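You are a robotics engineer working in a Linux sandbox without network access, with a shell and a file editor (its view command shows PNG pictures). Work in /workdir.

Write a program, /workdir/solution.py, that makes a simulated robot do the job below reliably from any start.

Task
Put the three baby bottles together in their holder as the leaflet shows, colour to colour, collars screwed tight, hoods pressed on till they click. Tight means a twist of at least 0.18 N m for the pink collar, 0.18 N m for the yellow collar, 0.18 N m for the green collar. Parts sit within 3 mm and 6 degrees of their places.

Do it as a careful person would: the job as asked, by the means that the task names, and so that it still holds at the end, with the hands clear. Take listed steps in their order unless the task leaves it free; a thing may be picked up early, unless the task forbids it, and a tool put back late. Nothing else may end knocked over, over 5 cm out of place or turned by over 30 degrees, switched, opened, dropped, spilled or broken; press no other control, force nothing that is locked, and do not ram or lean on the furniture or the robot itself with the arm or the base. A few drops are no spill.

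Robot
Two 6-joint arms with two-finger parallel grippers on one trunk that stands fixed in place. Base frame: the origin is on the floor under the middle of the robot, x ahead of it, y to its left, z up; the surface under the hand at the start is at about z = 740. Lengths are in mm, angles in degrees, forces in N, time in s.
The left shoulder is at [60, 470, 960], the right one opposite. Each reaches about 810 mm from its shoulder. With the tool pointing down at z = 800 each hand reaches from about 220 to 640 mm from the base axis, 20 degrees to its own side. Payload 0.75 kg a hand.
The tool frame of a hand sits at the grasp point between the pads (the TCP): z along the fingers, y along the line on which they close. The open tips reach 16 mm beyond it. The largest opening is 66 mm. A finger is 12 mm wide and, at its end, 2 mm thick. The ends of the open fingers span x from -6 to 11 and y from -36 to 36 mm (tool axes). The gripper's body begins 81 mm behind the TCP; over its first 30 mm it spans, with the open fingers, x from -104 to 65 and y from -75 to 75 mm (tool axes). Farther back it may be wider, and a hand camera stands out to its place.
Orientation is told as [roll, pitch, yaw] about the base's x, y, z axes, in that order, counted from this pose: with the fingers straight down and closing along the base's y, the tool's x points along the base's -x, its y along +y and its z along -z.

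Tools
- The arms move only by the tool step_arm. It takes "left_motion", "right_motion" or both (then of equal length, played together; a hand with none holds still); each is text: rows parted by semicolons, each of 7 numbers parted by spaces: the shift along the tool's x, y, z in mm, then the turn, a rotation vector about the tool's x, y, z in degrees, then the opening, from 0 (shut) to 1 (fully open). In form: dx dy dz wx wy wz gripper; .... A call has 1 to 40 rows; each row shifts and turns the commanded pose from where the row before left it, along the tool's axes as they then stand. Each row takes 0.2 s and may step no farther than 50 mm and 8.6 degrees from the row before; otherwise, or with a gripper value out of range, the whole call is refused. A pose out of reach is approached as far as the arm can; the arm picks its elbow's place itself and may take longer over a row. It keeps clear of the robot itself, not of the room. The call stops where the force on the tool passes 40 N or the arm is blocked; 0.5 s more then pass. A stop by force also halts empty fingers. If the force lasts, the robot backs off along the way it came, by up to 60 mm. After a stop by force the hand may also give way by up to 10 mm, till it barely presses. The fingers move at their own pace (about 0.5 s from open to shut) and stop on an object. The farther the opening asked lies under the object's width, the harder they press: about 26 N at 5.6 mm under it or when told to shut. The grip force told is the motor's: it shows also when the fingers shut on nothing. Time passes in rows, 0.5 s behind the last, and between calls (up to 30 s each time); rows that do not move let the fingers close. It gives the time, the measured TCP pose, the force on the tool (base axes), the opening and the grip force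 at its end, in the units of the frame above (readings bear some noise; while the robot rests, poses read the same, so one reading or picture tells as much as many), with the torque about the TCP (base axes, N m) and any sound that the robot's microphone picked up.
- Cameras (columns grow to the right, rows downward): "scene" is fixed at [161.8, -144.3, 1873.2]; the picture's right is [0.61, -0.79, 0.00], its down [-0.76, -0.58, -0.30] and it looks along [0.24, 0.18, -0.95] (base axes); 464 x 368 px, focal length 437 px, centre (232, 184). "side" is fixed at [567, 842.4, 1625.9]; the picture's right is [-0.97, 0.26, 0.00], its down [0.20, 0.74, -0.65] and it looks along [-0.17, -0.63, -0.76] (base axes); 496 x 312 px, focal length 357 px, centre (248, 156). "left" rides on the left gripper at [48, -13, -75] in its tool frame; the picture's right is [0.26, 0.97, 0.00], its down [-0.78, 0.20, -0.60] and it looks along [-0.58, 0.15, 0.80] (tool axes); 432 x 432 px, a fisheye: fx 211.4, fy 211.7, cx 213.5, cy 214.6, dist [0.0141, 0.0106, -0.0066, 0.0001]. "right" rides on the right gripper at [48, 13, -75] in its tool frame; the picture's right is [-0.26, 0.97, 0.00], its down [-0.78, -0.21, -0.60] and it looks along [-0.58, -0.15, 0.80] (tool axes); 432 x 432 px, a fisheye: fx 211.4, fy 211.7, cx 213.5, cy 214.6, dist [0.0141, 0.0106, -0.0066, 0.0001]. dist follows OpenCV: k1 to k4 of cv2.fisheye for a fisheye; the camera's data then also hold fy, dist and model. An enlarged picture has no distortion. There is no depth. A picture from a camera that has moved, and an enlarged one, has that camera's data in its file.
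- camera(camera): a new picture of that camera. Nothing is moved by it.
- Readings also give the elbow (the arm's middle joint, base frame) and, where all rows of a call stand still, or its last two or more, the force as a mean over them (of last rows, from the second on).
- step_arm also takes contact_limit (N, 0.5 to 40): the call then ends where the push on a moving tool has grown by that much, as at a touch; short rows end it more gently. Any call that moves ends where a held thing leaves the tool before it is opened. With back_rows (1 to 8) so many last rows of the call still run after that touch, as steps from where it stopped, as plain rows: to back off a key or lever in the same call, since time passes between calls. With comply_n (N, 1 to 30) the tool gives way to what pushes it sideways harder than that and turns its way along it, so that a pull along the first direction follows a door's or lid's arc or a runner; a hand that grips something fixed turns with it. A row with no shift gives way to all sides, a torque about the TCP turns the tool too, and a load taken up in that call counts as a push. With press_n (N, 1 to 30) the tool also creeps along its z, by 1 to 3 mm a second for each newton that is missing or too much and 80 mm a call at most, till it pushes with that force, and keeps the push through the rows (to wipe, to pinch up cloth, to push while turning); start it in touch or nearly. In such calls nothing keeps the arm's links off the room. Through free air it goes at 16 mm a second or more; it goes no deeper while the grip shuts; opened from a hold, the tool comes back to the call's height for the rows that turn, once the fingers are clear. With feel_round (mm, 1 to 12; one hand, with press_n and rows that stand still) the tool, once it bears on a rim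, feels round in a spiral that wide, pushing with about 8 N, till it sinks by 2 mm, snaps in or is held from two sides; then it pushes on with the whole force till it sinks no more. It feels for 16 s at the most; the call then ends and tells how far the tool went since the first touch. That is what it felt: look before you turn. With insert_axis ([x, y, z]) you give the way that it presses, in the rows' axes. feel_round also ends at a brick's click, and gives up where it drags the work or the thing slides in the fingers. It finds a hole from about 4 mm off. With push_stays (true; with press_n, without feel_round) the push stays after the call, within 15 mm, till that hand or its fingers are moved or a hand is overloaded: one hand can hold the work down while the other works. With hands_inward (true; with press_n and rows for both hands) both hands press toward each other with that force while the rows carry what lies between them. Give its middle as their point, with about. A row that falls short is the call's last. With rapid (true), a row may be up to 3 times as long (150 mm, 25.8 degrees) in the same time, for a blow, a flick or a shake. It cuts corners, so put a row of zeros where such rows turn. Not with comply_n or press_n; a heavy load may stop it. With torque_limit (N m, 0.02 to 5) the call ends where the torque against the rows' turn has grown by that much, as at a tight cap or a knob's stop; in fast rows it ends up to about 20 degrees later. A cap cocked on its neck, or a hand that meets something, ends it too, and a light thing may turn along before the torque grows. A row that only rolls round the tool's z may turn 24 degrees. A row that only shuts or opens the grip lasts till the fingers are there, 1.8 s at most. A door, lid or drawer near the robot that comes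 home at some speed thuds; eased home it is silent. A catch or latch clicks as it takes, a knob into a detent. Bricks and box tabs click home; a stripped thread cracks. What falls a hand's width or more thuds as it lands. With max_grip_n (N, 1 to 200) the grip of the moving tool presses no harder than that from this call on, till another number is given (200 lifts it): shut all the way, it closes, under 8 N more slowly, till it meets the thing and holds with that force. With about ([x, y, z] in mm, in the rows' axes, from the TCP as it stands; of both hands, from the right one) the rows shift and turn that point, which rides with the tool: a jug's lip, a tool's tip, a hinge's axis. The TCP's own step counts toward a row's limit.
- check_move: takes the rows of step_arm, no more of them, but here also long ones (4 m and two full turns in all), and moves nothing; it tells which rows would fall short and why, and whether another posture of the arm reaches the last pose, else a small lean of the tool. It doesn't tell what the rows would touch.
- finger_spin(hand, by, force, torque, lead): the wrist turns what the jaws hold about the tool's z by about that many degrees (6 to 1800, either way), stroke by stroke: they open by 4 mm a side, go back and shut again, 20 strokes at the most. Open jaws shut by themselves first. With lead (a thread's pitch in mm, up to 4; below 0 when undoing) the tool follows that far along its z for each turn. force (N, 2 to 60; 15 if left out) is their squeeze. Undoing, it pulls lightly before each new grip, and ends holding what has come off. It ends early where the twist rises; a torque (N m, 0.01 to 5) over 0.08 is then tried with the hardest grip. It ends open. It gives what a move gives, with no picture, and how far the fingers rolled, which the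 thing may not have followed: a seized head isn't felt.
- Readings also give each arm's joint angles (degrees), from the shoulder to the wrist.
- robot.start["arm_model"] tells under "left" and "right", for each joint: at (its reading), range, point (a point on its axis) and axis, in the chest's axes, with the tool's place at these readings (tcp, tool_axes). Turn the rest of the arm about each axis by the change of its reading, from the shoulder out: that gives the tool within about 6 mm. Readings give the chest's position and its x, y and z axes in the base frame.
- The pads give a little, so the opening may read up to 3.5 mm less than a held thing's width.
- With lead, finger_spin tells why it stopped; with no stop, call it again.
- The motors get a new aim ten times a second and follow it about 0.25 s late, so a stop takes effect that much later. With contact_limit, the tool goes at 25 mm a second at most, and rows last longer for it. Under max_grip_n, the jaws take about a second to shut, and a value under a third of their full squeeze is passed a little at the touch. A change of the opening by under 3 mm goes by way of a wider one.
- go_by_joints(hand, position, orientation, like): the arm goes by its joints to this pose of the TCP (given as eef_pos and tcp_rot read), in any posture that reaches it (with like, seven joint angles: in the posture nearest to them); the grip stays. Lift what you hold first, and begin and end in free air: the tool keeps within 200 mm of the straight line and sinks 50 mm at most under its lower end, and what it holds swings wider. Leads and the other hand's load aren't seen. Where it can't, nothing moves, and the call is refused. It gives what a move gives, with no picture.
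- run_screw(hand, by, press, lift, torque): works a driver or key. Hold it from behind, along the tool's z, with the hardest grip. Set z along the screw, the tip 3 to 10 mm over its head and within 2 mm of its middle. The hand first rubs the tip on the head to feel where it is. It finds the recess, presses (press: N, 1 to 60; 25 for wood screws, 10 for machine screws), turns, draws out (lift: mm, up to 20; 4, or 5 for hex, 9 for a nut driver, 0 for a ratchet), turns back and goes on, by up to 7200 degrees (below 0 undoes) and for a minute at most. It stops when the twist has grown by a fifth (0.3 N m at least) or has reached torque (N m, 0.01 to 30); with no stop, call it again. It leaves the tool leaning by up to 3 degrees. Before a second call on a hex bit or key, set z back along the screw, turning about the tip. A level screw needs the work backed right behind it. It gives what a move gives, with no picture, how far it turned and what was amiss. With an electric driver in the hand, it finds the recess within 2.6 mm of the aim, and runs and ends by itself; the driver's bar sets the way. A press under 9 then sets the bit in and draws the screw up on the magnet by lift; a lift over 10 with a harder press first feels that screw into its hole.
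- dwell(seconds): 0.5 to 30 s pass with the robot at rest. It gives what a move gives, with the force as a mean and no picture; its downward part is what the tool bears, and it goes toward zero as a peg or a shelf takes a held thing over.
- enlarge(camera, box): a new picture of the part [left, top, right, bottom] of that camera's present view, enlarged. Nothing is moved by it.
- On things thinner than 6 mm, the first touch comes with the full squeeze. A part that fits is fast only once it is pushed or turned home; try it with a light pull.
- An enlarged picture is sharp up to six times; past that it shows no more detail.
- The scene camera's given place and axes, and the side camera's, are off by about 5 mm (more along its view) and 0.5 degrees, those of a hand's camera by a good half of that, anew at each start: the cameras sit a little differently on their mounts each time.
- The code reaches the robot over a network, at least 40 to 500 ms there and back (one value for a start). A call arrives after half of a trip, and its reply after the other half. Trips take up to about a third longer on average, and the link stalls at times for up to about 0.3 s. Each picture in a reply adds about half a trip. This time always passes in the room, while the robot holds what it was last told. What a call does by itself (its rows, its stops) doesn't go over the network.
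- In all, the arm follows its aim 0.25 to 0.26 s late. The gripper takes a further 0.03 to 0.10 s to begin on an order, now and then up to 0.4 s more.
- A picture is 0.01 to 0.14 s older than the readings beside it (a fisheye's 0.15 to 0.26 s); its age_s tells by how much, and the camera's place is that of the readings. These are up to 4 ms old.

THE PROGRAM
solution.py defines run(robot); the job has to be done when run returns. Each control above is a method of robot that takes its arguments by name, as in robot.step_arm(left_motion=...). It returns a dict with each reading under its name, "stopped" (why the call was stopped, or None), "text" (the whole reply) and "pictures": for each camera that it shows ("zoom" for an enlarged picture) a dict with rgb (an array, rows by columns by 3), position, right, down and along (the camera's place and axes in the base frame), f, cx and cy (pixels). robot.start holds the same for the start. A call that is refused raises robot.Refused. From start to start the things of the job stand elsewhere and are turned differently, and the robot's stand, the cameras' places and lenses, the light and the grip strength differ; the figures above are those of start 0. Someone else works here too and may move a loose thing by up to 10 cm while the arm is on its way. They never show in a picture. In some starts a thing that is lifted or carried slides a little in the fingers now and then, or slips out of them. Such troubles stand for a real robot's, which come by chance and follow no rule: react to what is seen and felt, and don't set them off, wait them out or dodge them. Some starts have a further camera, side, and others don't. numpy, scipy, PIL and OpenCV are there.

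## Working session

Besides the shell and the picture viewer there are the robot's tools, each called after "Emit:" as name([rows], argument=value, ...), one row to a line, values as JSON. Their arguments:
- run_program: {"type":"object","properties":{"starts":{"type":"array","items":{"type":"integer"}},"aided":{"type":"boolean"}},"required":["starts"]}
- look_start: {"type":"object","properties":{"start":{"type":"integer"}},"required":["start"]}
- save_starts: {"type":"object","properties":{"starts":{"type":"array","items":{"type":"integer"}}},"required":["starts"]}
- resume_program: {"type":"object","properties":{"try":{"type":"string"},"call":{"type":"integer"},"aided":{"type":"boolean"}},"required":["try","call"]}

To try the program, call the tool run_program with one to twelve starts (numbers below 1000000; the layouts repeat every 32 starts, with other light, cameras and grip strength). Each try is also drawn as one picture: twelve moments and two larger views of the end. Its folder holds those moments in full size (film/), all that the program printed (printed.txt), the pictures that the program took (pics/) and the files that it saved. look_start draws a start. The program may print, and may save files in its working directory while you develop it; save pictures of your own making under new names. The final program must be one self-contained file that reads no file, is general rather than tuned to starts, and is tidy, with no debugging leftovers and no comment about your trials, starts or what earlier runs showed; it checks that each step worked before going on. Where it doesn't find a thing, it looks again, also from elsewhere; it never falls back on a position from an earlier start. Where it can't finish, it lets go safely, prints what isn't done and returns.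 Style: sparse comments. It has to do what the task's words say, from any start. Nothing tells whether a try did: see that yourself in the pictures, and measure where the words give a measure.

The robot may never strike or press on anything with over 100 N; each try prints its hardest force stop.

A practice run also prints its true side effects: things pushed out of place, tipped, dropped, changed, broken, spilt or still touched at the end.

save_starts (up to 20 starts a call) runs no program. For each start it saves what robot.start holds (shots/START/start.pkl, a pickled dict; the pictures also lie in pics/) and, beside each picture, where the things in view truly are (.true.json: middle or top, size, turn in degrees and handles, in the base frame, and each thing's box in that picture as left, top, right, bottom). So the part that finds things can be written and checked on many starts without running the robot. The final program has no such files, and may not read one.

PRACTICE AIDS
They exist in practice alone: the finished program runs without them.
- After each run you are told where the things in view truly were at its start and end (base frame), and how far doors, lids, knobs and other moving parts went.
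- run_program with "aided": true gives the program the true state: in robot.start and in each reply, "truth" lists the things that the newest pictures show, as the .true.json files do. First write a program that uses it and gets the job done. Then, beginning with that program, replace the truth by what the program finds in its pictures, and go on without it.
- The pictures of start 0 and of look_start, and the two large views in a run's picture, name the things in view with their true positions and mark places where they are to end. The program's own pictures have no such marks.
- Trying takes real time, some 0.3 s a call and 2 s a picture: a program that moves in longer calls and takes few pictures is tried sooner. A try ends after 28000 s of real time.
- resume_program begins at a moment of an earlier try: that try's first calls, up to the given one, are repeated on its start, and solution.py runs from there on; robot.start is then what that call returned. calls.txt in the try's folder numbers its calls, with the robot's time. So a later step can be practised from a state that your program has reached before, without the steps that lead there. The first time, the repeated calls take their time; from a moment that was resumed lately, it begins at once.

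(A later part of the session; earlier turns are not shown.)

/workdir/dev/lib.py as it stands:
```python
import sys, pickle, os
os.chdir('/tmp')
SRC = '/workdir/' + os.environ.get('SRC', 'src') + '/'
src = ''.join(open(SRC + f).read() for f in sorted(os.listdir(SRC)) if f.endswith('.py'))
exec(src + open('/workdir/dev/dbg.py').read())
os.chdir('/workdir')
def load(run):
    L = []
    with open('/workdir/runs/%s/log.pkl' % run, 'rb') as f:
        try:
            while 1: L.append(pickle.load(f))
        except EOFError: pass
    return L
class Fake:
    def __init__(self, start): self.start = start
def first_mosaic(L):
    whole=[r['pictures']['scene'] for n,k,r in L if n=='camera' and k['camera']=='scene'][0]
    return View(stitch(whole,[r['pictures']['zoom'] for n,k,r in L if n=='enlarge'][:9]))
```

```bash
cd /workdir; sed -n 148,171p runs/032_start114/trace.txt | cut -c1-260; sed -n 204,260p runs/032_start114/trace.txt | cut -c1-260; sed -n 165,182p runs/032_start114/calls.txt | cut -c1-200
```

```text
[166] settled 2 [-0.3  0.3  0.3] 0.1
[167] grip 25.3 [ 1.4  0.9 -0. ] tea(285 -121 741 y96 t0)
[168] PUT teat [594.1 137.  864. ] tilt 24 way 324 cost 1.4
[170] held 0.90 0.90 [-0.7  0.6  1.3] [-0.5  0.6  0. ] [0. 0. 0.] [0. 0. 0.]
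[170] seen 0.15 True pr:99 yr:92 gr:88  b:92  b:85  b:82  v:92  v:96  v:69  t:89 gc:87
[172] held 0.91 0.91 [-0.2  0.1  0.2] [ 0.1  0.2 -0. ] [0. 0. 0.] [0. 0. 0.]
[172] seen 0.15 True pr:100 yr:93 gr:87  b:94  b:88  b:80  v:86  v:100  v:71  t:85 gc:82
[172] settled 0 [-0.2  0.2  0.4] 0.4
[174] down [ 1.  -0.6 -0.1] [-0.4  0.8  8.6] 
[178] seen 0.15 True pr:94 yr:91 gr:88  b:91  b:84  b:82  v:75  v:76  v:76  t:67  t:88 pc:82 gc:87
[178] inspect teat 0.88 [ 7.  -3.1  3. ] 9.9 0.41 hol(591 138 740 y-83 t0) bot(592 137 752 y60 t0) tub(592 137 800 y-12 t0) tea(600 134 862 y132 t11)
[180] seen 0.15 True pr:90 yr:92 gr:85  b:93  b:69  b:76  v:70  v:93  v:74  t:75  t:85  t:74 yc:81 gc:82 yh:79 gh:92
[180] inspect teat 0.88 [ 7.1 -3.1  2.7] 9.9 0.52 hol(591 138 740 y-83 t0) bot(592 137 752 y60 t0) tub(592 137 800 y-12 t0) tea(600 134 862 y132 t11)
[182] seen 0.16 True pr:85 yr:89 gr:87  b:90  b:88  b:83  v:69  v:77  v:75  t:65 yc:86
[182] inspect teat 0.87 [ 7.9 -3.5  1.3] 10.0 0.28 hol(591 138 740 y-83 t0) bot(592 137 752 y60 t0) tub(592 137 800 y-12 t0) tea(600 134 862 y132 t11)
[194] seen 0.5 True pr:92 yr:92 gr:81  b:87  b:75  b:86  v:67  v:81  v:74  t:58  t:70  t:62 pc:76 yc:84 gc:79 ph:93 yh:94 gh:99
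[196] seen 0.15 True pr:93 yr:97 gr:85  b:94  b:69  b:71  v:74  v:95  v:69  t:77  t:83  t:74 yc:80 gc:80 yh:81
[196] inspect teat 0.89 [ 6.1 -2.3  4.4] 9.8 0.70 hol(591 138 740 y-83 t0) bot(592 137 752 y60 t0) tub(592 137 800 y-12 t0) tea(600 134 862 y132 t11)
[198] seen 0.16 True pr:93 yr:95 gr:83  b:86  b:88  b:86  v:69  v:77  v:75  t:67 yc:89
[198] inspect teat 0.88 [ 8.  -3.5  1.2] 10.1 0.21 hol(591 138 740 y-83 t0) bot(592 137 752 y60 t0) tub(592 137 800 y-12 t0) tea(600 134 862 y132 t11)
[200] seen 0.16 True yr:96 gr:88  b:75  b:61  b:78  v:71  v:77  v:83  t:64  t:85 pc:72 yc:82 gc:82 ph:96 yh:92 gh:100
[200] inspect teat 0.86 [ 7.9 -3.5  1.2] 10.1 0.22 hol(591 138 740 y-83 t0) bot(592 137 752 y60 t0) tub(592 137 800 y-12 t0) tea(600 134 862 y132 t11)
[200] TROUBLE the teat doesn't sit right
[202] TAKE teat [436.9  73.3 740.7] 0 left tilt 12 way 312 cost 0.3
[248] grip 25.3 [-0.3 -0.4 -0.8] tea(290 -122 740 y151 t1)
[249] PUT teat [592.8 137.2 864. ] tilt 24 way 324 cost 6.4
[251] held 0.34 0.52 [ 2.7 -1.5  1.5] [-0.4 -0.7  0. ] [ 1.2 -0.6  1.6] [-17.5 -28.9  -0. ]
[251] seen 0.13 True pr:100 yr:90 gr:92  b:93  b:88  b:78  v:46  v:75  v:62  t:22  t:85 pc:94 gc:84
[251] TROUBLE the teat has turned in the fingers
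[263] seen 0.5 True pr:95 yr:94 gr:81  b:88  b:78  b:86  v:73  v:81  v:37  t:38  t:70 pc:77 yc:86 gc:80 ph:94 yh:96 gh:100
[263] PUT teat [290.   5. 740.] tilt 0 way 276 cost 0.0
[266] held 0.63 0.63 [ 0.   0.2 -0.1] [ 0.1 -0.1 -0. ] [0. 0. 0.] [0. 0. 0.]
[266] seen 0.14 True gh:100 ph:89 yh:89
[269] down [-0.3 -1.3  0.7] [ 0.1 -0.1  8.8] 
[272] TAKE teat [289.6   3.7 740. ] 0 left tilt 18 way 264 cost 0.7
[274] seen 0.13 True yh:99 gh:100  t:77 ph:99
[274] confirm 0.78 0.00 [ 0.3 -3.1 -5.4] 0
[278] seen 0.13 True yh:100 gh:98  t:80 ph:89
[278] confirm 0.80 0.82 [-0.   0.7  0.8] 0
[278] settled 0 [-0.2  0.3 -0.3] 0.2
[279] grip 25.6 [ 0.5 -0.   0.5] tea(289 4 740 y141 t2)
[280] PUT teat [592.8 137.2 864. ] tilt 18 way 336 cost 6.5
[282] held 0.19 0.40 [-1.   0.3  0.9] [-0.1 -0.  -0. ] [ 0.3 -2.5 -2.5] [ -7.4 -12.3  -0. ]
[282] seen 0.12 True pr:93 yr:91 gr:92  b:93  b:83  b:68  v:39  v:76  v:53  t:4  t:86 pc:71 gc:81
[282] TROUBLE the teat has turned in the fingers
[294] seen 0.5 True pr:93 yr:91 gr:81  b:87  b:75  b:83  v:91  v:81  v:30  t:21  t:72 pc:76 yc:85 gc:80 ph:98 yh:93 gh:100
[294] PUT teat [290. -20. 740.] tilt 6 way 288 cost 0.1
[297] held 0.17 0.50 [ 0.3 -1.   0.4] [-0.9 -0.  -0. ] [ 5.5 -7.6 -6.4] [-5.8 -1.8  0. ]
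[297] seen 0.12 True ph:90 yh:96 gh:100
[301] down [-0.6 -0.9 -0.9] [-1.8  5.8  6.1] 
[306] seen 0.12 True pr:92 yr:95 gr:94  b:88  b:81  b:82  v:46  v:45  t:82 yc:84 yh:76
[306] inspect vent 0.48 [ 0.  -0.2  1.2] 1.2 0.46 hol(591 138 740 y-83 t0) bot(592 137 752 y60 t0) tub(592 137 800 y-12 t0) tea(606 132 859 y130 t15)
[317] seen 0.5 True pr:89 yr:91 gr:81  b:87  b:76  b:81  v:43  v:81  v:30  t:66  t:71 pc:79 yc:85 gc:80 ph:95 yh:95 gh:100
[319] seen 0.16 True yr:90 gr:82  b:80  b:81  v:88 pc:81 gc:81 yh:97 gh:100
[321] seen 0.15 True pr:75 yr:86 gr:87  b:77  b:82  b:73  v:50  v:92  t:81  t:99 yc:85 ph:99 gh:98
[323] seen 0.13 True gr:81  b:70  v:90  t:79 pc:75 gc:83 ph:95 yh:94 gh:100
[326] seen 0.12 True pr:90 yr:92 gr:95  b:76  b:74  v:48  v:92  t:87 yc:67 ph:100 gh:100
[328] seen 0.12 True pr:98 yr:90 gr:95  b:74  b:78  b:71  v:51  v:90  v:67  t:68  t:91 pc:84 yc:100 gc:82 ph:100 yh:77 gh:100
[330] seen 0.12 True pr:97 yr:82 gr:89  b:95  b:72  b:59  v:48  v:91  t:75 yc:73 gc:72
[332] seen 0.12 True yc:58
[332] seen 0.5 True pr:90 yr:92 gr:81  b:87  b:78  b:80  v:41  v:81  v:43  t:66  t:71 pc:78 yc:85 gc:79 ph:95 yh:95 gh:100
[343] seen 0.5 True pr:92 yr:93 gr:81  b:87  b:78  b:79  v:41  v:81  v:40  t:66  t:69 pc:79 yc:85 gc:80 ph:94 yh:95 gh:99
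[345] seen 0.14 True pr:73 yr:93 gr:88  b:83  b:80  v:48  v:83 pc:83 yc:69 gc:75 yh:96 gh:97
[345] found teat [787.3 300.7 759.2] 111
[345] seen 0.13 True pr:73 yr:93 gr:88  b:83  b:80  v:48  v:83  t:81 pc:83 yc:69 gc:75 yh:96 gh:97
[347] seen 0.14 True pr:84 yr:91 gr:89  b:77  b:86  b:75  v:51  v:88  v:69  t:25  t:68  t:97 yc:85 ph:96 gh:100
[349] seen 0.12 True yr:64 gr:74  b:79  b:67  v:34  v:80  t:0  t:82 pc:78 ph:96 yh:95 gh:100
[349] seen 0.5 True pr:92 yr:94 gr:81  b:87  b:77  b:79  v:41  v:81  v:40  t:0  t:66  t:70 pc:79 yc:84 gc:79 ph:94 yh:95 gh:99
[353] seen 0.11 True  t:0
[353] missed teat [786.8 300.2 759.3] 0
[355] seen 0.11 True  t:0
[355] missed teat [786.8 300.2 759.3] 1
[355] examined teat 0.39 [810.7   5.3 753. ] 111 128 
[366] seen 0.5 True pr:93 yr:93 gr:81  b:87  b:77  b:80  v:40  v:81  v:35  t:66  t:72 pc:77 yc:85 gc:77 ph:98 yh:92 gh:100
[368] seen 0.13 True yr:78 gr:85  b:81  b:78  v:93 pc:82 gc:81 yh:96 gh:98
[370] seen 0.13 True pr:74 yr:89 gr:87  b:76  b:86  b:76  v:52  v:88  v:75  t:80  t:85 yc:91 ph:98 gh:99
[372] seen 0.12 True gr:74  b:71  v:89  t:82 pc:66 gc:85 ph:99 yh:95 gh:100
[376] seen 0.11 True pr:90 yr:90 gr:89  b:75  b:75  v:50  v:92  t:87 yc:67 ph:100 gh:100
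[378] seen 0.12 True pr:69 yr:86 gr:92  b:73  b:80  b:66  v:51  v:84  v:68  t:68  t:90 pc:80 yc:100 gc:83 ph:99 yh:82 gh:100
[380] seen 0.12 True pr:98 yr:87 gr:91  b:90  b:70  b:58  v:48  v:89  t:89 yc:66 gc:79
[382] seen 0.12 True yc:54
165 352.7 s step_arm
166 353.7 s step_arm
167 354.8 s step_arm
168 356.1 s step_arm
169 362.1 s step_arm
170 362.3 s camera
171 364.0 s step_arm
172 364.2 s camera
173 366.3 s step_arm
174 368.4 s step_arm
175 370.0 s step_arm
176 371.1 s step_arm
177 373.2 s step_arm
178 373.5 s camera
179 375.5 s step_arm
180 375.7 s camera
181 379.7 s step_arm
182 379.9 s camera
```

```bash
cd /workdir; cat src/c_arm.py; cat src/a_geo.py | sed -n 1,188p
```

```text
# ---------------------------------------------------------------- arms

UPPER_ARM, FOREARM, HAND, CRANK = 305.9, 300.0, 200.0, 11.31
JOINT_LO = np.array([-150, -95, 24, -100, 10, -168])
JOINT_HI = np.array([150, 70.5, 168, 100, 120, 168])
STIFFNESS = np.array([0.75, 4.63, 3.96, 1.36, 0.65, 0.18])  # N m per degree
ROW_STEP = np.array([4.5, 4.5, 5, 8, 7, 8])
OPEN = 66.0
TIP_X, TIP_Z = 3.2, 15.3
CAMERA_PLAY = np.array([0.35, 0.35, 0.35, 0.08, 0.08, 0.08])


class Trouble(Exception):
    """A step did not work."""


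class Dropped(Trouble):
    """A part has left the fingers."""


class Changed(Exception):
    """Things aren't as a step was planned for."""


def finger_edges(width):
    """Outline rows of both fingertips in the tool frame."""
    rows = []
    for a, b, normal, count in (((7, 0, 15), (-0.7, 0, 15), (0, -1, 1), 6),
                                ((-2.3, 0, 12), (-10.1, 0, -25), (-1, -1, 0), 12),
                                ((8.6, 2.7, 12), (13.4, 12.8, -12), (1, 0, 1), 12)):
        points = np.linspace(a, b, count) + [0, width / 2, 0]
        rows.append(np.c_[points, np.tile(np.r_[np.subtract(b, a), normal], (count, 1))])
    rows = np.vstack(rows)
    return np.vstack([rows, rows * np.tile([1, -1, 1], 3)])


# z, least x, greatest x and thickness along a finger
FINGER = np.array([(15.3, -1.7, 8, 1.5), (5, -3.8, 10, 6), (-8, -6.5, 12.7, 11.5), (-22, -9.5, 15.5, 17),
                   (-40, -13, 21, 25), (-55, -16, 32, 36), (-78, -16, 32, 36)])


def hand_points(width):
    """Points on the fingers, the gripper's body, its camera, its motor and the wrist, in the tool frame."""
    slices = np.vstack([FINGER, (FINGER[1:] + FINGER[:-1]) / 2])
    points = [(x, side * (width / 2 + t), z) for z, lo, hi, thick in slices
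              for x in (lo, (lo + hi) / 2, hi) for t in (0, thick) for side in (1, -1)]
    points += itertools.product(range(-30, 31, 15), range(-75, 76, 15), (-81,))
    points += itertools.product((45, 55, 65), range(-30, 31, 12), (-70,))
    points += itertools.product(range(-104, -40, 15), range(-26, 27, 13), (-93,))
    points += itertools.product((-104, -35, 35, 65), (-30, 0, 30), (-112, -130))
    points += itertools.product((-40, 0, 40), (-40, 0, 40), (-160, -200))
    return np.array(points, float)


class Arm:
    """One arm: its kinematics, its calibration against the cameras, and motion that allows for joint friction."""

    def __init__(self, robot, side, estimate):
        self.robot, self.side, self.estimate = robot, side, estimate
        self.sign = 1 if side == 'left' else -1
        self.shoulder = np.round(np.add(robot.start['arm_model'][side]['point'][1], robot.start['chest position']), -1)
        # joint offsets, sag, base shift and lean, camera shift and turn
        sigma = [1.2, 0.8, 0.8, 3, 2, 3.5] + [0.3, 0.3, 0.2] + [5, 5, 3, 0.3, 0.3] + [3, 3, 3, 0.25, 0.25, 0.25]
        self.index = estimate.add(0, sigma)
        self.grip, self.held, self.heard, self.knows_fingers = 1.0, None, '', False
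        self.read(robot.start)
        self.planned = self.centre = self.command = self.q
        self.slack, self.push = np.zeros(6), None
        picture = View(robot.start['pictures'][side])
        self.mount = np.array([48, -12.5 * self.sign, -75]), self.forward(self.q)[1].T @ picture.R

    # kinematics as the motors read them

    def chain(self, q):
        """Joint axes, points on them, and the tool's pose."""
        base = rot_z(q[0])
        fore = base @ rot_y(q[1] + q[2])
        wrist = fore @ rot_z(q[3]) @ rot_y(q[4])
        elbow = self.shoulder + UPPER_ARM * (base @ rot_y(q[1] + CRANK))[:, 2]
        centre = elbow + FOREARM * fore[:, 2]
        axes = np.array([UP, base[:, 1], base[:, 1], fore[:, 2], wrist[:, 1], wrist[:, 2]])
        points = np.array([self.shoulder, self.shoulder, elbow, centre, centre, centre])
        return axes, points, centre + HAND * wrist[:, 2], wrist @ rot_z(q[5])

    def forward(self, q):
        return self.chain(q)[2:]

    def inverse(self, p, R):
        w = p - HAND * R[..., 2] - self.shoulder
        reach, lean = norm(w), angle(unit(w), UP)
        bend = np.arccos(np.clip((reach ** 2 - UPPER_ARM ** 2 - FOREARM ** 2) / (2 * UPPER_ARM * FOREARM), -1, 1))
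        upper = lean - np.degrees(np.arctan2(FOREARM * np.sin(bend), UPPER_ARM + FOREARM * np.cos(bend)))
        fore = upper + np.degrees(bend)
        M = np.swapaxes(rot_z(bearing(w)) @ rot_y(fore), -1, -2) @ R
        wrist = np.arctan2(M[..., 1, 2], M[..., 0, 2]), np.arccos(M[..., 2, 2]), np.arctan2(M[..., 2, 1], -M[..., 2, 0])
        return np.stack([bearing(w), upper - CRANK, fore - upper + CRANK, *np.degrees(wrist)], -1)

    # kinematics as they truly are

    @staticmethod
    def loads(q):
        upper, fore, hand = np.sin(np.radians([q[..., 1] + CRANK, q[..., 1] + q[..., 2], q[..., 1] + q[..., 2] + q[..., 4]]))
        return np.stack([upper + 0.6 * fore + 0.2 * hand, fore + 0.3 * hand, hand], -1)

    def joint_error(self, q, k):
        error = np.zeros_like(q) + k[:6]
        error[..., [1, 2, 4]] += k[6:9] * self.loads(q)
        return error

    def pose_at(self, q, k=None):
        k = self.estimate.x[self.index] if k is None else k
        p, R = self.forward(q + self.joint_error(q, k))
        lean = turn([k[12], k[13], 0])
        return self.shoulder + k[9:12] + lean @ (p - self.shoulder), lean @ R

    def pose(self):
        return self.pose_at(self.q)

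    def joints_for(self, p, R):
        k = self.estimate.x[self.index]
        lean = turn([k[12], k[13], 0])
        q = self.inverse(self.shoulder + (p - self.shoulder - k[9:12]) @ lean, lean.T @ R)
        return q - self.joint_error(q, k)

    def margin(self, p, R):
        """Degrees left to the nearest joint limit; below zero where the pose is out of reach."""
        q = self.joints_for(p, R)
        return np.minimum(q - JOINT_LO, JOINT_HI - q).min(-1)

    def camera(self, k):
        """The camera's pose, and how it shifts and turns with each calibration entry."""
        p, R = self.pose_at(self.q, k)
        eye = p + R @ (self.mount[0] + k[14:17])
        axes, points, _, _ = self.chain(self.q + self.joint_error(self.q, k))
        joints = np.c_[np.radians(np.cross(axes, eye - points)), axes]
        level, none = np.eye(3)[:2], np.zeros((3, 3))
        ways = np.vstack([joints, joints[[1, 2, 4]] * self.loads(self.q)[:, None], np.c_[np.eye(3), none],
                          np.c_[np.radians(np.cross(level, eye - self.shoulder)), level],
                          np.c_[R.T, none], np.c_[none, R.T]])
        return eye, R @ turn(k[17:20]) @ self.mount[1], ways.T

    def doubt(self):
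        """Degrees by which the camera's direction is uncertain."""
        ways = self.camera(self.estimate.x[self.index])[2][3:]
        return np.sqrt(np.trace(ways @ self.estimate.P[np.ix_(self.index, self.index)] @ ways.T))

    def levers(self, q, point):
        """Millimetres that a point of the tool moves per radian of each joint."""
        axes, points, p, R = self.chain(q + self.joint_error(q, self.estimate.x[self.index]))
        return np.cross(axes, p + R @ point - points)

    def cover(self, view):
        """Mark the pixels that this hand's own fingers hide."""
        p, R = self.pose()
        for side, pair in itertools.product((1, -1), zip(FINGER, FINGER[1:])):
            corners = [(x, side * (self.width / 2 + t), z)
                       for z, lo, hi, thick in pair for x in (lo, hi) for t in (0, thick)]
            hull = cv2.convexHull(np.round(view.project(p + np.array(corners) @ R.T)).astype(np.int32))
            cv2.fillConvexPoly(view.blind, hull, 1)
        view.blind[int(view.c[1] + 0.8 * view.f[1]):] = 1
        view.blind = cv2.dilate(view.blind, np.ones((5, 5), np.uint8))

    def load(self):
        """The held part where it is now."""
        p, R = self.pose()
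        return self.held.at(p + R @ self.hold[0], R @ self.hold[1])

    def set_hold(self, solid):
        p, R = self.pose()
        self.hold = R.T @ (solid.p - p), R.T @ solid.R

    # motion

    def read(self, reply):
        R = Rotation.from_euler('xyz', reply[self.side + '_tcp_rot'], degrees=True).as_matrix() @ DOWN
        self.q = self.inverse(np.array(reply[self.side + '_eef_pos']), R)
        self.width = reply[self.side + '_width']
        self.force = np.array(reply.get(self.side + '_mean force', reply[self.side + '_contact_force']))
        self.torque = np.array(reply[self.side + '_torque'])  #DBG
        self.heard += str(reply.get('heard', ''))
        return reply

    def aim(self, q, slack, push=0.0):
        """The command under which the joints rest at q and push down; slack is the way each last moved."""
        reach = UPPER_ARM * np.sin(np.radians(q[1] + CRANK)) + FOREARM * np.sin(np.radians(q[1] + q[2]))
        sag = np.array([0, 0.21 - 0.00275 * reach, -0.47, 0, 0, 0])
        friction = np.array([0.08, 0.05 + 0.0017 * reach, 0.35, 0.1, 0.19, 0.1])
        bend = -self.levers(q, UP * 12)[:, 2] * push / 1000 / STIFFNESS if push else 0
        return q + sag + slack * friction + bend

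    def send(self, rows, **options):
        text = ';'.join(' '.join('%.3f' % v for v in row) for row in rows)
        stopped = self.read(self.robot.step_arm(**{self.side + '_motion': text}, **options))['stopped']
        if stopped:
            self.planned, self.push = self.q, None
        # the joints wander round a centre, so after a short move only part of a miss is lasting
        lasting = 0.55 + 0.4 * ramp(np.abs(self.planned - self.centre), 0.5, 6) if self.push is None else 1.0
        self.centre = self.planned + lasting * (self.q - self.planned)
        if self.held and self.grip == 0 and self.width < 0.6 * 2 * GRIPS[self.held.kind].radius:
            part, self.held = self.held, None
            part.state = 'lost'
            raise Dropped('the %s slipped out of the fingers' % part)
        return stopped

    def follow(self, path, push=None, rest=0, **options):
        """Run along joint positions, one a row, in free air or pushing down (N); gives the reason of a stop."""
        if self.push is None:
            self.planned, self.command = self.centre, self.aim(self.centre, self.slack)
        rows, pushes = [], np.zeros(len(path)) + (0 if push is None else push)
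        self.push = None if push is None else pushes[-1]
        for q, force in zip(path, pushes):
            self.slack = np.where(np.abs(q - self.planned) > 0.02, np.sign(q - self.planned), self.slack)
            if force or np.ndim(push):
                self.slack[1:3] = 1 if force else -0.3
            p, R = self.forward(self.command)
            self.planned, self.command = q, self.aim(q, self.slack, force)
            p1, R1 = self.forward(self.command)
            parts = int(max(norm(p1 - p) / 49, norm(turn_of(R.T @ R1)) / 8.5)) + 1
            part = turn_of(R.T @ R1) / parts
            rows += [[*((R @ turn(part * i)).T @ (p1 - p) / parts), *part, self.grip] for i in range(parts)]
        rows += [[0, 0, 0, 0, 0, 0, self.grip]] * rest
        for i in range(0, len(rows), 40):
            stopped = self.send(rows[i:i + 40], **options)
            if stopped:
                return stopped
        return None

    def move(self, path, **options):
        stopped = self.follow(path, **options)
        if stopped:
            raise Trouble('the %s arm was stopped: %s' % (self.side, stopped))

    def press(self, force, rows=4, at=None):
        """Push straight down from where the tool is, or from the joint positions at."""
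        self.planned = self.q if at is None else at
        return self.follow([self.planned] * rows, np.linspace(self.push or 0, force, rows + 1)[1:], rest=3)

    def ease_off(self):
        if self.push is not None:
            self.planned = self.q
            self.follow([self.q] * 4, np.linspace(self.push, 0, 5)[1:])

    def line(self, p, R, pace=25.0, start=None):
        """Joint positions along a straight line of the true tool."""
        p0, R0 = start or self.pose()
        swing = turn_of(R @ R0.T)
        s = eased(int(1.4 * max(norm(p - p0) / pace, norm(swing) / 7)) + 1)
        return list(self.joints_for(p0 + s * (p - p0), turn(s * swing) @ R0))

    def shifted(self, offset, pace=25.0):
        p, R = self.pose()
        return self.line(p + offset, R, pace)

    @staticmethod
    def swing(q0, q1):
        return list(q0 + eased(int(1.4 * np.max(np.abs(q1 - q0) / ROW_STEP)) + 1) * (q1 - q0))

    def settle(self, p, R, point, within):
        """Creep until a point of the tool is where the pose puts it; small steps are left to the freer joints."""
        misses = 0
        for attempt in range(5):
            p1, R1 = self.pose_at(self.centre)
            off, askew = p + R @ point - p1 - R1 @ point, norm(turn_of(R @ R1.T))
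            misses = misses + 1 if attempt and norm(off) > 6 else 0
            if misses > (attempt < 4):
                raise Trouble('the %s hand is blocked' % self.side)
            if attempt == 4 or (norm(off * [1, 1, 0.6]) < within and askew < 1.5):
                note('settled', attempt, off, round(askew, 1))  #DBG
                return
            if norm(off) > 3 or askew >= 1.5:
                self.move(self.line(p, R, 6))
                continue
            J = np.radians(self.levers(self.q, point))
            spread = J * np.array([1, 1, 0, 2, 4, 0])[:, None]
            step = spread @ np.linalg.solve(J.T @ spread + np.eye(3), off)
            self.move([self.centre + step * (np.abs(step) * norm(J) > 0.25)])

    def clicked(self):
        return 'snap' in self.heard or 'click' in self.heard

        self.grip = float(np.clip(opening / OPEN, 0, 1))
        self.planned = self.centre if self.push is None else self.planned
        self.send([[0, 0, 0, 0, 0, 0, self.grip]])
"""Assemble three baby bottles in their holder: bottles, vent tubes, teats, collars, hoods."""
import itertools
from collections import Counter, namedtuple
from contextlib import suppress

import cv2
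import numpy as np
from scipy import ndimage
from scipy.linalg import block_diag
from scipy.spatial.transform import Rotation

TABLE = 740.0
UP = np.array([0.0, 0.0, 1.0])
DOWN = np.diag([-1.0, 1.0, -1.0])
COLOURS = ('pink', 'yellow', 'green')
ORDER = ('bottle', 'vent', 'teat', 'collar', 'hood')

# Where a part is gripped: height over its foot, radius there, and how far the fingertips reach past that point.
Grip = namedtuple('Grip', 'height radius depth')
GRIPS = {'bottle': Grip(97, 20, 7), 'vent': Grip(60, 19.4, 3.5), 'teat': Grip(10.5, 13.6, 4),
         'collar': Grip(10.5, 27, 6), 'hood': Grip(18, 26.5, 9)}
# Where it goes: its foot over the table, how far above that it enters and is clear, and the push that seats it.
Seat = namedtuple('Seat', 'height entry clear push')
SEATS = {'bottle': Seat(12, 26, 26, 5), 'vent': Seat(60, 14, 56, 4), 'teat': Seat(124, 5, 8, 3),
         'collar': Seat(111, 15.5, 51, 6), 'hood': Seat(122.5, 7.5, 40, 17)}


# ---------------------------------------------------------------- geometry

def unit(v):
    return v / (np.linalg.norm(v, axis=-1, keepdims=True) + 1e-12)


def norm(v):
    return np.linalg.norm(v, axis=-1)


def ramp(x, lo, hi):
    return np.clip((x - lo) / (hi - lo), 0, 1)


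def turn(v):
    """Rotation matrix of a rotation vector in degrees."""
    return Rotation.from_rotvec(np.radians(v).reshape(-1, 3)).as_matrix().reshape(*np.shape(v), 3)


def turn_of(R):
    return np.degrees(Rotation.from_matrix(R).as_rotvec())


def rot_y(a):
    return turn(np.multiply.outer(a, [0.0, 1.0, 0.0]))


def rot_z(a):
    return turn(np.multiply.outer(a, UP))


def angle(a, b):
    return np.degrees(np.arccos(np.clip(np.sum(a * b, -1), -1, 1)))


def align(a, b):
    """The shortest rotation that takes direction a to direction b."""
    axis = np.cross(a, b)
    if norm(axis) < 1e-6:
        axis = np.cross(a, [0.6, 0.8, 0.0])
    return turn(unit(axis) * angle(a, b))


def heading(a):
    a = np.radians(a)
    return np.stack([np.cos(a), np.sin(a), 0 * a], -1)


def bearing(v):
    return np.degrees(np.arctan2(v[..., 1], v[..., 0]))


def eased(count):
    """Shares of a way, one a row, that start and end gently."""
    return (1 - np.cos(np.pi * np.arange(1, count + 1) / count))[:, None] / 2


class Shape:
    """A solid of revolution; the profile (r, z) runs from the axis outward, up and back, and its wall may bear a band."""

    def __init__(self, profile, band=()):
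        self.band = band
        self.profile = p = np.array(profile, float)
        self.sides = np.roll(p, -1, 0) - p
        self.normals = unit(self.sides[:, ::-1] * [1, -1])
        self.radius, self.height = p.max(0)
        self.span = np.hypot(self.radius, self.height / 2)
        mask = np.zeros((int(self.height * 4) + 9, int(self.radius * 4) + 9), np.uint8)
        corners = np.where(p[:, :1] == 0, p - [2, 0], p) + [0, 1]
        cv2.fillPoly(mask, [np.round(corners * 64).astype(np.int32)], 1, shift=4)
        self.mask = cv2.erode(mask, np.ones((3, 3), np.uint8)) > 0
        self.skin = np.vstack([heading(np.linspace(0, 360, int(3 * r) + 2)) * r + UP * z for a, side in zip(p, self.sides)
                               for r, z in np.linspace(a, a + side, int(norm(side) / 2) + 2)])

    def contains(self, P):
        i = np.clip((P[..., 2] + 1) * 4 + 0.5, 0, self.mask.shape[0] - 1).astype(int)
        j = np.clip(np.hypot(P[..., 0], P[..., 1]) * 4 + 0.5, 0, self.mask.shape[1] - 1).astype(int)
        return self.mask[i, j]

    def outline(self, eye, step):
        """Rows of point, tangent and outward normal along the contours seen from eye."""
        rho, facing = np.hypot(eye[0], eye[1]) + 1e-6, np.arctan2(eye[1], eye[0])
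        rows = []
        for (r, z), side, before, n in zip(self.profile, self.sides, np.roll(self.normals, 1, 0), self.normals):
            if r > 0 and before[0] * n[1] > before[1] * n[0]:
                a = np.linspace(0, 2 * np.pi, max(12, int(2 * np.pi * r / step)), endpoint=False)
                sight = np.c_[rho * np.cos(a) - r, np.full(len(a), eye[2] - z)]
                a = a[(sight @ before) * (sight @ n) < 0] + facing
                c, s, one, m = np.cos(a), np.sin(a), np.ones(len(a)), before + n
                rows.append(np.c_[r * c, r * s, z * one, -s, c, 0 * one, m[0] * c, m[0] * s, m[1] * one])
            count = int(norm(side) / step + 0.5)
            if n[0] > 0.05 and count:
                limb = (n[0] * r - n[1] * (eye[2] - z)) / (n[0] * rho)
                q = [r, z] + side * ((np.arange(count) + 0.5) / count)[:, None]
                for a in facing + np.arccos(limb) * np.array([1, -1]) if abs(limb) < 1 else ():
                    plane = np.array([[np.cos(a), np.sin(a), 0], UP])
                    rows.append(np.c_[q @ plane, np.tile(np.r_[side @ plane, n @ plane], (count, 1))])
        for z, inward in zip(self.band, (1, -1)):
            a = np.arange(-np.pi / 2, np.pi / 2, step / self.radius)
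            a = a[np.ptp(self.band) * (rho * np.cos(a) - self.radius) > 0.4 * step * norm(eye - UP * z)] + facing
            around = heading(np.degrees(a))
            rows.append(np.c_[around * self.radius + UP * z, np.cross(UP, around), np.tile(UP * inward, (len(a), 1))])
        return np.vstack(rows)


SHAPES = {
    'ring': Shape([(0, 12), (33, 12), (33, 36.5), (32, 37.8), (29, 37.8), (27.8, 36.2), (27.8, 13), (0, 13)]),
    'plate': Shape([(0, 0), (24, 0), (24, 12), (0, 12)]),
    'bottle': Shape([(0, 0), (25, 0), (27, 2), (27, 75), (25.5, 81), (20.5, 87), (20, 92), (20, 99),
                     (19.3, 104), (17, 104), (17, 88), (0, 88)], band=(63.5, 74)),
    'vent': Shape([(0, 0), (4.4, 0), (4.4, 39), (14.5, 48), (14.5, 54), (19.4, 54), (19.4, 63), (9, 63),
                   (9, 68), (0, 68)]),
    'teat': Shape([(0, 0), (19.5, 0), (19.5, 2.5), (13.5, 2.5), (13.7, 11), (11.9, 17), (7.9, 21), (5.3, 25),
                   (5.2, 29), (5.7, 33.3), (4.2, 36.8), (0, 38.2)]),
    'collar': Shape([(22, 0), (26.8, 0), (27, 14.5), (25, 17.5), (23, 17.5), (23, 23.5), (21.8, 24.8),
                     (14.6, 24.8), (14.6, 22.5), (22, 22.5)]),
    'hood': Shape([(0, 0), (26.5, 0), (26.5, 28), (24.3, 38.6), (19.2, 45.3), (13.9, 47.4), (8, 48.7), (0, 49)]),
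}
RING_PITCH = 88.0


class Solid:
    """A shape with a colour at a pose; p is the middle of its foot."""
    shunned = ()

    def __init__(self, kind, colour, p, R=None):
        self.kind, self.colour, self.shape = kind, colour, SHAPES[kind]
        self.p = np.array(p, float)
        self.R = np.eye(3) if R is None else R

    @property
    def axis(self):
        return self.R[:, 2]

    @property
    def middle(self):
        return self.p + self.axis * self.shape.height / 2

    @property
    def tint(self):
        return {'bottle': 'white', 'vent': 'blue', 'teat': 'amber'}.get(self.kind, self.colour)

    def at(self, p, R=None):
        return Solid(self.kind, self.colour, p, self.R if R is None else R)

    @property
    def lean(self):
        return angle(self.axis, UP)

    def skin(self, every=1):
        return self.p + self.shape.skin[::every] @ self.R.T

    def hides(self, X, eye):
        span = self.shape.span
        sight = unit(eye - X)
        t = np.sum((self.middle - X) * sight, 1)
        near = (norm(X + t[:, None] * sight - self.middle) < span) & (t > -span)
        if near.any():
            ts = np.maximum(t[near, None] + np.linspace(-span, span, int(span * 1.5)), 1.5)
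            near[near] = self.shape.contains((X[near, None] + ts[..., None] * sight[near, None] - self.p) @ self.R).any(1)
        return near
```

```bash
cd /workdir; cat dev/crop.py | head -40; cat dev/truth.py | head -30; ls runs/032_start114/v01[6-8]*
```

```text
# crop.py run size call...: raw picture and overlay round the picture's centre of action
import sys,pickle,cv2,numpy as np,glob
run,size=sys.argv[1],int(sys.argv[2]); calls=[int(x) for x in sys.argv[3:]]
L=[]
with open('/workdir/runs/%s/log.pkl'%run,'rb') as f:
    for i in range(max(calls)+1): L.append(pickle.load(f))
top,bot=[],[]
for c in calls:
    n,k,r=L[c]; im=r['pictures'][k['camera']]['rgb'][...,::-1]; o=cv2.imread(glob.glob('/workdir/runs/%s/v%04d_*.jpg'%(run,c))[0])
    x,y=216-size//2,200-size//2; W=min(400,1400//len(calls))
    a=cv2.resize(im[y:y+size,x:x+size],(W,W),interpolation=cv2.INTER_CUBIC); cv2.putText(a,str(c),(3,14),0,.5,(0,255,255),1)
    top.append(a); bot.append(cv2.resize(o[2*y:2*(y+size),2*x:2*(x+size)],(W,W),interpolation=cv2.INTER_AREA))
cv2.imwrite('/tmp/m.png',np.vstack([np.hstack(top),np.hstack(bot)]))
exec(open('/workdir/dev/lib.py').read())
run=sys.argv[1]; L=load(run); pat=sys.argv[2].split(',')
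for i in range(int(sys.argv[3]),int(sys.argv[4])+1):
    n,k,r=L[i]
    side=[s for s in('left','right') if s+'_motion' in k]
    s=''
    if side: side=side[0]; s='%s rows%d w%.1f F%s %s'%(side[0],k[side+'_motion'].count(';')+1,r[side+'_width'],np.round(r[side+'_contact_force']),(r['stopped'] or '')[:40])+str(r.get('heard') or '')
    near=np.array(sys.argv[5:7],float)
    print(i,n[:4],s,*['%s(%s t%.1f y%.0f)'%(t['name'].split()[-1][:3],' '.join('%.1f'%x for x in [*t['centre'][:2],t['foot_top_z'][0]]),t['tilt'],t['yaw']) for t in r.get('truth') or [] if any(p in t['name'] for p in pat) and norm(np.array(t['centre'][:2])-near)<float(sys.argv[7])])
runs/032_start114/v0160_left.jpg
runs/032_start114/v0164_left.jpg
runs/032_start114/v0170_left.jpg
runs/032_start114/v0172_left.jpg
runs/032_start114/v0178_left.jpg
runs/032_start114/v0180_left.jpg
runs/032_start114/v0182_left.jpg
```

```bash
cd /workdir; cat src/d_world.py
```

```text
# ---------------------------------------------------------------- what stands where

# Ways in which a part may have moved between the pads: along the tool's x and z, and round its y.
SLIDES = ((0, 0, 0), (4, 0, 0), (-4, 0, 0), (0, 6, 0), (0, -6, 0), (0, 0, 10), (0, 0, -10), (0, 0, 20), (0, 0, -20))


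class Part(Solid):
    """A solid whose place is part of the estimate; it is lost, loose, held or fitted."""

    def __init__(self, estimate, kind, colour=None):
        self.estimate, self.index = estimate, estimate.add(0, [1, 1, 1])
        super().__init__(kind, colour, np.zeros(3))
        self.state, self.examined, self.votes = 'lost', False, np.zeros(3)
        self.missed, self.stopovers, self.to_turn = 0, 0, 0.0

    @property
    def p(self):
        return self.estimate.x[self.index]

    @p.setter
    def p(self, value):
        self.estimate.x[self.index] = value

    def put(self, solid, sigma, state='loose'):
        self.R, self.state = solid.R, state
        self.estimate.reset(self.index, solid.p, sigma)

    def __str__(self):
        return ' '.join(filter(None, (self.colour, self.kind)))


class FixedCamera:
    def __init__(self, picture, estimate):
        view = View(picture)
        self.p, self.R = view.p, view.R
        self.index = estimate.add(0, [6, 6, 9, 0.5, 0.5, 0.5])

    def camera(self, k):
        return self.p + k[:3], turn(k[3:]) @ self.R, np.eye(6)

    def doubt(self):
        return 0.5


def cell_of(X):
    return tuple(np.clip((X[..., k] - AREA[0, 0, k]) / CELL + 0.5, 0, AREA.shape[k] - 1).astype(int) for k in (0, 1))


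def widened(height, radius):
    return cv2.dilate(height, (disc(radius) > 0).astype(np.uint8))


def bare_table(view):
    """1 where the picture shows wood, and a little for the sheen that merges into it without an edge."""
    rgb = cv2.blur(view.rgb, (3, 3))
    wood, grey = likeness(rgb, 'wood'), rgb.mean(2)
    regions, count = ndimage.label(cv2.morphologyEx(grey, cv2.MORPH_GRADIENT, np.ones((3, 3))) < 0.1 * (grey + 0.1))
    share = np.r_[0, ndimage.mean(wood, regions, np.arange(1, count + 1))]
    return np.maximum(wood, 0.45 * (share > 0.2)[regions]).astype(np.float32)


class Clutter:
    """Unknown things on the table: the columns in front of which most pictures show no bare wood."""
    LEVELS = np.array([5, 16, 35, 55, 70, 100, 150, 220, 330])

    def __init__(self):
        self.points = AREA[::2, ::2] + UP * (TABLE + self.LEVELS[:-1, None, None, None])
        self.covered, self.seen = np.zeros((2, *self.points.shape[:3]), np.float32)

    def add(self, view, known, plate):
        bare = bare_table(view)
        free = ((view.blind == 0) & ~silhouette(view, known + plate, 2)).astype(np.float32)
        for k, points in enumerate(self.points):
            uv = view.project(points)
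            weight = sample(free, uv) * view.sees(uv) * ramp(view.pixel_size(points), 3.5, 1.5)
            self.covered[k] += weight * (1 - sample(bare, uv))
            self.seen[k] += weight
        for solid in known + plate:
            if solid.p[2] < TABLE + 5:
                self.covered[:, norm((self.points[0] - solid.middle)[..., :2]) < solid.shape.radius + 8] = 0

    def height(self):
        filled = [cv2.morphologyEx(cv2.medianBlur(level.astype(np.uint8), 3), cv2.MORPH_CLOSE, np.ones((7, 7), np.uint8))
                  for level in self.covered > 0.75 * self.seen + 0.05]
        count = np.cumprod(filled, 0).sum(0)
        height = (TABLE + self.LEVELS[count] * (count > 0)).astype(np.float32)
        return cv2.resize(height, AREA.shape[1::-1], interpolation=cv2.INTER_NEAREST)


class Ground:
    """Heights of all that stands on the table, for a hand that comes from above."""

    def __init__(self, solids, clutter):
        height = np.full(AREA.shape[:2], TABLE, np.float32)
        for solid in solids:
            X = solid.skin()
            np.maximum.at(height, cell_of(X), X[:, 2])
        self.tight, self.near, self.wide = (widened(height, radius) for radius in (2.5, 8, 22))
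        self.clutter, self.near_clutter = clutter, widened(clutter, 12)

    @staticmethod
    def depth(height, X):
        """How far the lowest of each set of points lies under the heights."""
        return (height[cell_of(X)] - X[..., 2]).max(-1)

    def cost(self, X):
        tight, near, wide, clutter, near_clutter = (
            self.depth(height, X) for height in (self.tight, self.near, self.wide, self.clutter, self.near_clutter))
        buried = np.maximum(self.clutter[cell_of(X)] - X[..., 2], 0).mean(-1)
        return (100 * ramp(tight, -1.5, 2) + 4 * ramp(near, -2, 6) + ramp(wide, -2, 15)
                + 24 * ramp(clutter, 0, 70) + 22 * ramp(buried, 0, 10) + 6 * ramp(near_clutter, 0, 60))


class World:
    def __init__(self, robot):
        self.robot, self.estimate, self.clutter, self.refuted = robot, Filter(), Clutter(), []
        self.arms = [Arm(robot, side, self.estimate) for side in ('left', 'right')]
        self.scene = FixedCamera(robot.start['pictures']['scene'], self.estimate)
        self.stacks = [[Part(self.estimate, 'ring', colour)] for colour in COLOURS]
        self.parts = [stack[0] for stack in self.stacks]
        self.parts += [Part(self.estimate, kind, colour if kind in ('collar', 'hood') else None)
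                       for kind in ORDER for colour in COLOURS]

    def having(self, *states):
        return [part for part in self.parts if part.state in states]

    def standing(self):
        return self.having('loose', 'fitted')

    def lose(self, part):
        part.state = 'lost'
        self.refuted.append(part.at(part.p))

    def plate(self):
        """The holder's base, as discs along its length and at its corners."""
        rings = [stack[0].p * [1, 1, 0] + UP * TABLE for stack in self.stacks if stack[0].state == 'fitted']
        if not rings:
            return []
        centre, along = np.mean(rings, 0), unit(max((a - b for a in rings for b in rings), key=norm))
        return [Solid('plate', None, centre + along * a + np.cross(UP, along) * b)
                for a in np.linspace(-115, 115, 9) for b in (-28, 28)]

    def ground(self, without=(), added=()):
        solids = [part for part in self.standing() if part not in without]
        return Ground(solids + self.plate() + list(added), self.clutter.height())

    def finished(self):
        """The bottles as they will stand in the end."""
        return [Solid(kind, None, stack[0].p + UP * SEATS[kind].height)
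                for stack in self.stacks for kind in ('bottle', 'hood')]

    def loosen(self, parts, together, each=0.0):
        """Admit that these parts may have been pushed sideways."""
        if parts:
            level = np.eye(3)[:2]
            ways = np.vstack([np.tile(level * together, len(parts)), block_diag(*[level * each] * len(parts))])
            self.estimate.loosen(np.concatenate([part.index for part in parts]), ways)

    def place_view(self, view, source):
        view.p, view.R, _ = source.camera(self.estimate.x[source.index])

    def find_fingers(self, arm, view):
        """Calibrate the camera's place on the gripper by the fingertips in its picture."""
        estimate, index = self.estimate, arm.index[14:20]
        before, information = estimate.x.copy(), np.linalg.inv(estimate.P)
        for reach in FAR_REACHES:
            self.place_view(view, arm)
            p, R = arm.pose()
            rows = (finger_edges(arm.width).reshape(-1, 3) @ R.T).reshape(-1, 9) + np.r_[p, np.zeros(6)]
            X, uv, n = view.contour(rows)
            offset, strength, slope = view.edges(X, uv, n, 'black', reach)
            J = np.zeros((len(X), len(before)))
            J[:, index] = -np.c_[slope @ R, np.radians(np.cross(X - view.p, slope)) @ R]
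            x, H, misfit = robust_step(J, offset, strength * 0.5, information, information @ (before - estimate.x), reach)
            estimate.x += x
        support = np.mean(strength * (np.abs(misfit) < 1.2))
        note('fingers', arm.side, round(support, 2), np.round(estimate.x[index], 2))  #DBG
        if support > 0.55:
            estimate.P = np.linalg.inv(H)
        else:
            estimate.x[:] = before
        return support > 0.55

    def rough_turn(self, view, parts):
        """The turn of the camera that best lays the coloured parts over their colours."""
        spots = {'ring': (31, 37), 'collar': (19, 24), 'hood': (15, 35), 'vent': (13, 62)}
        best = np.zeros(3)
        around = heading(np.arange(0, 360, 45))
        marks = [(part.tint, part.p + (around * spots[part.kind][0] + UP * spots[part.kind][1]) @ part.R.T)
                 for part in parts if part.kind in spots]
        maps = {tint: cv2.GaussianBlur(likeness(view.rgb, tint), (0, 0), 2) for tint, _ in marks}
        for step, count in ((1.5, 6), (0.5, 3)):
            turns = best + step * np.array(list(itertools.product(range(-count, count + 1), repeat=3)))
            back, score = turn(-turns), -0.01 * norm(turns) ** 2
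            for tint, X in marks:
                uv = view.project(np.einsum('kij,nj->kni', back, X - view.p) + view.p)
                score = score + sample(maps[tint], uv).sum(1)
            best = turns[np.argmax(score)]
        return best

    def adjust(self, view, source, parts, others, reaches, first_turn):
        """Fit the estimate to the parts' edges in one picture; gives the information and each part's support."""
        estimate, size = self.estimate, len(self.estimate.x)
        before = estimate.x.copy()
        information = np.zeros((size + 6 + len(parts),) * 2)
        information[:size, :size] = np.linalg.inv(estimate.P)
        extra = np.arange(size, len(information))
        play = CAMERA_PLAY if isinstance(source, Arm) else CAMERA_PLAY / 4
        information[extra, extra] = 1 / np.r_[play, np.full(len(parts), 0.3)] ** 2
        wobble = np.r_[np.zeros(3), first_turn]
        for reach in reaches:
            eye, R, ways = source.camera(estimate.x[source.index])
            view.p, view.R = eye + wobble[:3], turn(wobble[3:]) @ R
            blocks, owners = [], []
            for i, part in enumerate(parts):
                X, uv, n = view.outline(part, others)
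                if len(X) >= 12:
                    offset, strength, slope = view.edges(X, uv, n, part.tint, reach, view.is_smooth(part))
                    J = np.zeros((len(X), len(information)))
                    J[:, size:size + 6] = -np.c_[slope, np.radians(np.cross(X - view.p, slope))]
                    J[:, source.index] = J[:, size:size + 6] @ ways
                    J[:, part.index], J[:, size + 6 + i] = slope, 1
                    blocks.append(np.c_[J, offset, strength, strength * point_weight(len(X))])
                    owners += [i] * len(X)
            if not blocks:
                return None, {}
            rows, owners = np.vstack(blocks), np.array(owners)
            pull = information @ np.r_[before - estimate.x, -wobble, np.zeros(len(parts))]
            x, H, misfit = robust_step(rows[:, :-3], rows[:, -3], rows[:, -1], information, pull, reach)
            estimate.x += x[:size]
            wobble += x[size:size + 6]
        eye, R, _ = source.camera(estimate.x[source.index])
        view.p, view.R = eye + wobble[:3], turn(wobble[3:]) @ R
        on_edge = rows[:, -2] * (np.abs(misfit) < 1.2)
        return H, {parts[i]: on_edge[owners == i].mean() for i in set(owners)}

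    def observe(self, view, source, hiding=()):
        """Update the estimate from one picture, and note in it how well it bears out each part."""
        estimate, doubt = self.estimate, source.doubt()
        self.place_view(view, source)
        others = self.standing() + list(hiding)
        parts = [part for part in self.standing() if view.pixel_size(part.middle) < 3.6]
        first_turn = self.rough_turn(view, parts) if doubt > 1.2 else np.zeros(3)
        reaches = (9, 7, 5, 3, 2, 2) if doubt > 0.4 else (6, 4, 2, 2)
        before, view.placed, view.support = estimate.x.copy(), doubt < 0.6, {}
        for _ in range(3):
            H, support = self.adjust(view, source, parts, others, reaches, first_turn)
            view.support.update(support)
            parts = [part for part in support if support[part] > 0.4]
            if len(parts) == len(support) and len(parts) >= (4 if doubt > 1.2 else 1):
                estimate.P, view.placed = np.linalg.inv(H)[:len(before), :len(before)], True
                break
            estimate.x[:] = before
        else:
            self.place_view(view, source)
        note('seen', round(doubt, 2), view.placed, ' '.join('%s%s:%d' % ((k.colour or ' ')[0], k.kind[0], v * 100) for k, v in view.support.items()))  #DBG

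    def in_plain_view(self, view, part, hiding):
        if view.pixel_size(part.middle) > 1.5:
            return False
        whole = part.shape.outline((view.p - part.p) @ part.R, max(1.2, 2.5 * view.pixel_size(part.middle)))
        return len(view.outline(part, self.standing() + hiding)[0]) > 0.6 * len(whole)

    def search(self, view, source, hiding=(), fallen=False, least=0.42):
        """Look for the lost parts in a picture."""
        lost = [part for part in self.having('lost') if part.kind != 'ring']
        wanted = [(part.kind, part.colour) for part in lost]
        found = find_parts(view, wanted, self.standing() + list(hiding), self.refuted, fallen, least)
        for solid in found:
            part = min((part for part in self.having('lost') if (part.kind, part.colour) == (solid.kind, solid.colour)),
                       key=lambda part: norm(part.p - solid.p))
            part.votes, part.examined, part.shunned, part.stopovers = np.zeros(3), solid.lean < 0.1, (), 0
            part.put(solid, [12, 12, 0.8 if part.examined else 3])
            note('found', part, part.p, round(part.lean))  #DBG
        if found:
            self.observe(view, source, hiding)

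    def digest(self, view, source, hiding):
        self.observe(view, source, hiding)
        if not view.placed:
            return
        missed = [part for part in self.having('loose')
                  if view.support.get(part, 1) < 0.25 and self.in_plain_view(view, part, hiding)]
        for part in missed:
            note('missed', part, part.p, part.missed)  #DBG
            part.state, part.missed = 'lost', part.missed + 1
        self.search(view, source, hiding)
        for part in self.parts:
            if part in missed and part.missed < 2:
                part.state = 'loose'
            elif part in missed and part.state == 'lost':
                self.lose(part)
            if view.support.get(part, 0) > 0.4:
                part.missed = 0
        self.clutter.add(view, self.standing() + hiding, self.plate())
        for part in self.having('loose'):
            if part.kind == 'bottle' and view.support.get(part, 0) > 0.4:
                part.votes += band_votes(view, part, self.standing() + hiding)

    def find_held(self, arm, view):
        """See how the held part lies in the fingers; it may have slid or swung between the pads."""
        last, R, others = arm.load(), arm.pose()[1], self.standing()
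        options = dict(pivot=GRIPS[last.kind].height, frame=R)
        pivot = grip_point(last)
        fits = [fit([view], last, others, [1.5, 0.5, 1], [0.7, 1, 0.7], (6, 4, 2, 2), **options)]
        for x, z, swing in SLIDES:
            T = turn(R[:, 1] * swing)
            guess = last.at(pivot + T @ (last.p - pivot) + R @ [x, 0, z], T @ last.R)
            fits.append(fit([view], guess, others, [4, 0.7, 4], [1.5, 6, 1.5], (10, 7, 5, 3, 2, 2), **options))
        # a pose that hides a part of the outline must not gain by that
        lengths = np.array([len(view.outline(solid, others)[0]) + 1 for solid, _ in fits])
        worth = [(support - 0.35) * length / lengths[0] - 0.004 * norm(grip_point(solid) - pivot)
                 - 0.002 * angle(solid.axis, last.axis) for (solid, support), length in zip(fits, lengths)]
        worth[0] += 0.03
        best, support = fits[np.argmax(worth)]
        firm = fits[0]; note('held %.2f %.2f' % (firm[1], support), firm[0].p - last.p, turn_of(align(last.axis, firm[0].axis)), best.p - firm[0].p, turn_of(align(firm[0].axis, best.axis)))  #DBG
        if support > 0.3:
            arm.set_hold(best)
        return arm.load()

    def look(self, arm):
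        view = View(self.robot.camera(camera=arm.side)['pictures'][arm.side])
        arm.knows_fingers = arm.knows_fingers or (not arm.held and self.find_fingers(arm, view))
        self.place_view(view, arm)
        arm.cover(view)
        self.digest(view, arm, [self.find_held(arm, view)] if arm.held else [])
        sketch(view, self.standing() + ([arm.load()] if arm.held else []), arm.side)  #DBG
        return view

    def look_from_above(self):
        """Take in the whole table with the scene camera."""
        whole = self.robot.camera(camera='scene')['pictures']['scene']
        rows, columns = (np.linspace(0, size, TILES + 1).astype(int).tolist() for size in whole['rgb'].shape[:2])
        boxes = [[columns[j], rows[i], columns[j + 1], rows[i + 1]] for i in range(TILES) for j in range(TILES)]
        view = View(stitch(whole, [self.robot.enlarge(camera='scene', box=box)['pictures']['zoom'] for box in boxes]))
        hiding = [arm.load() for arm in self.arms if arm.held]
        self.observe(view, self.scene, hiding)
        self.follow_holder(view, self.scene)
        for part in self.having('loose'):
            if view.support.get(part, 1) < 0.3:
                part.state = 'lost'
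        self.search(view, self.scene, hiding, fallen=True, least=0.3)
        sketch(view, self.standing(), 'scene', 1)  #DBG
        return view

    def follow_holder(self, view, source):
        """Find the holder if it isn't where it was thought to be, and take its bottles along."""
        if all(stack[0].state == 'fitted' and view.support.get(stack[0], 1) > 0.3 for stack in self.stacks):
            return
        for stack, ring in zip(self.stacks, find_holder(view, self.having('loose'))):
            for part in stack:
                part.put(ring if part is stack[0] else part.at(np.r_[ring.p[:2], part.p[2]]), [1, 1, 0.4], 'fitted')
            self.loosen(stack, 12)
        self.observe(view, source)
```

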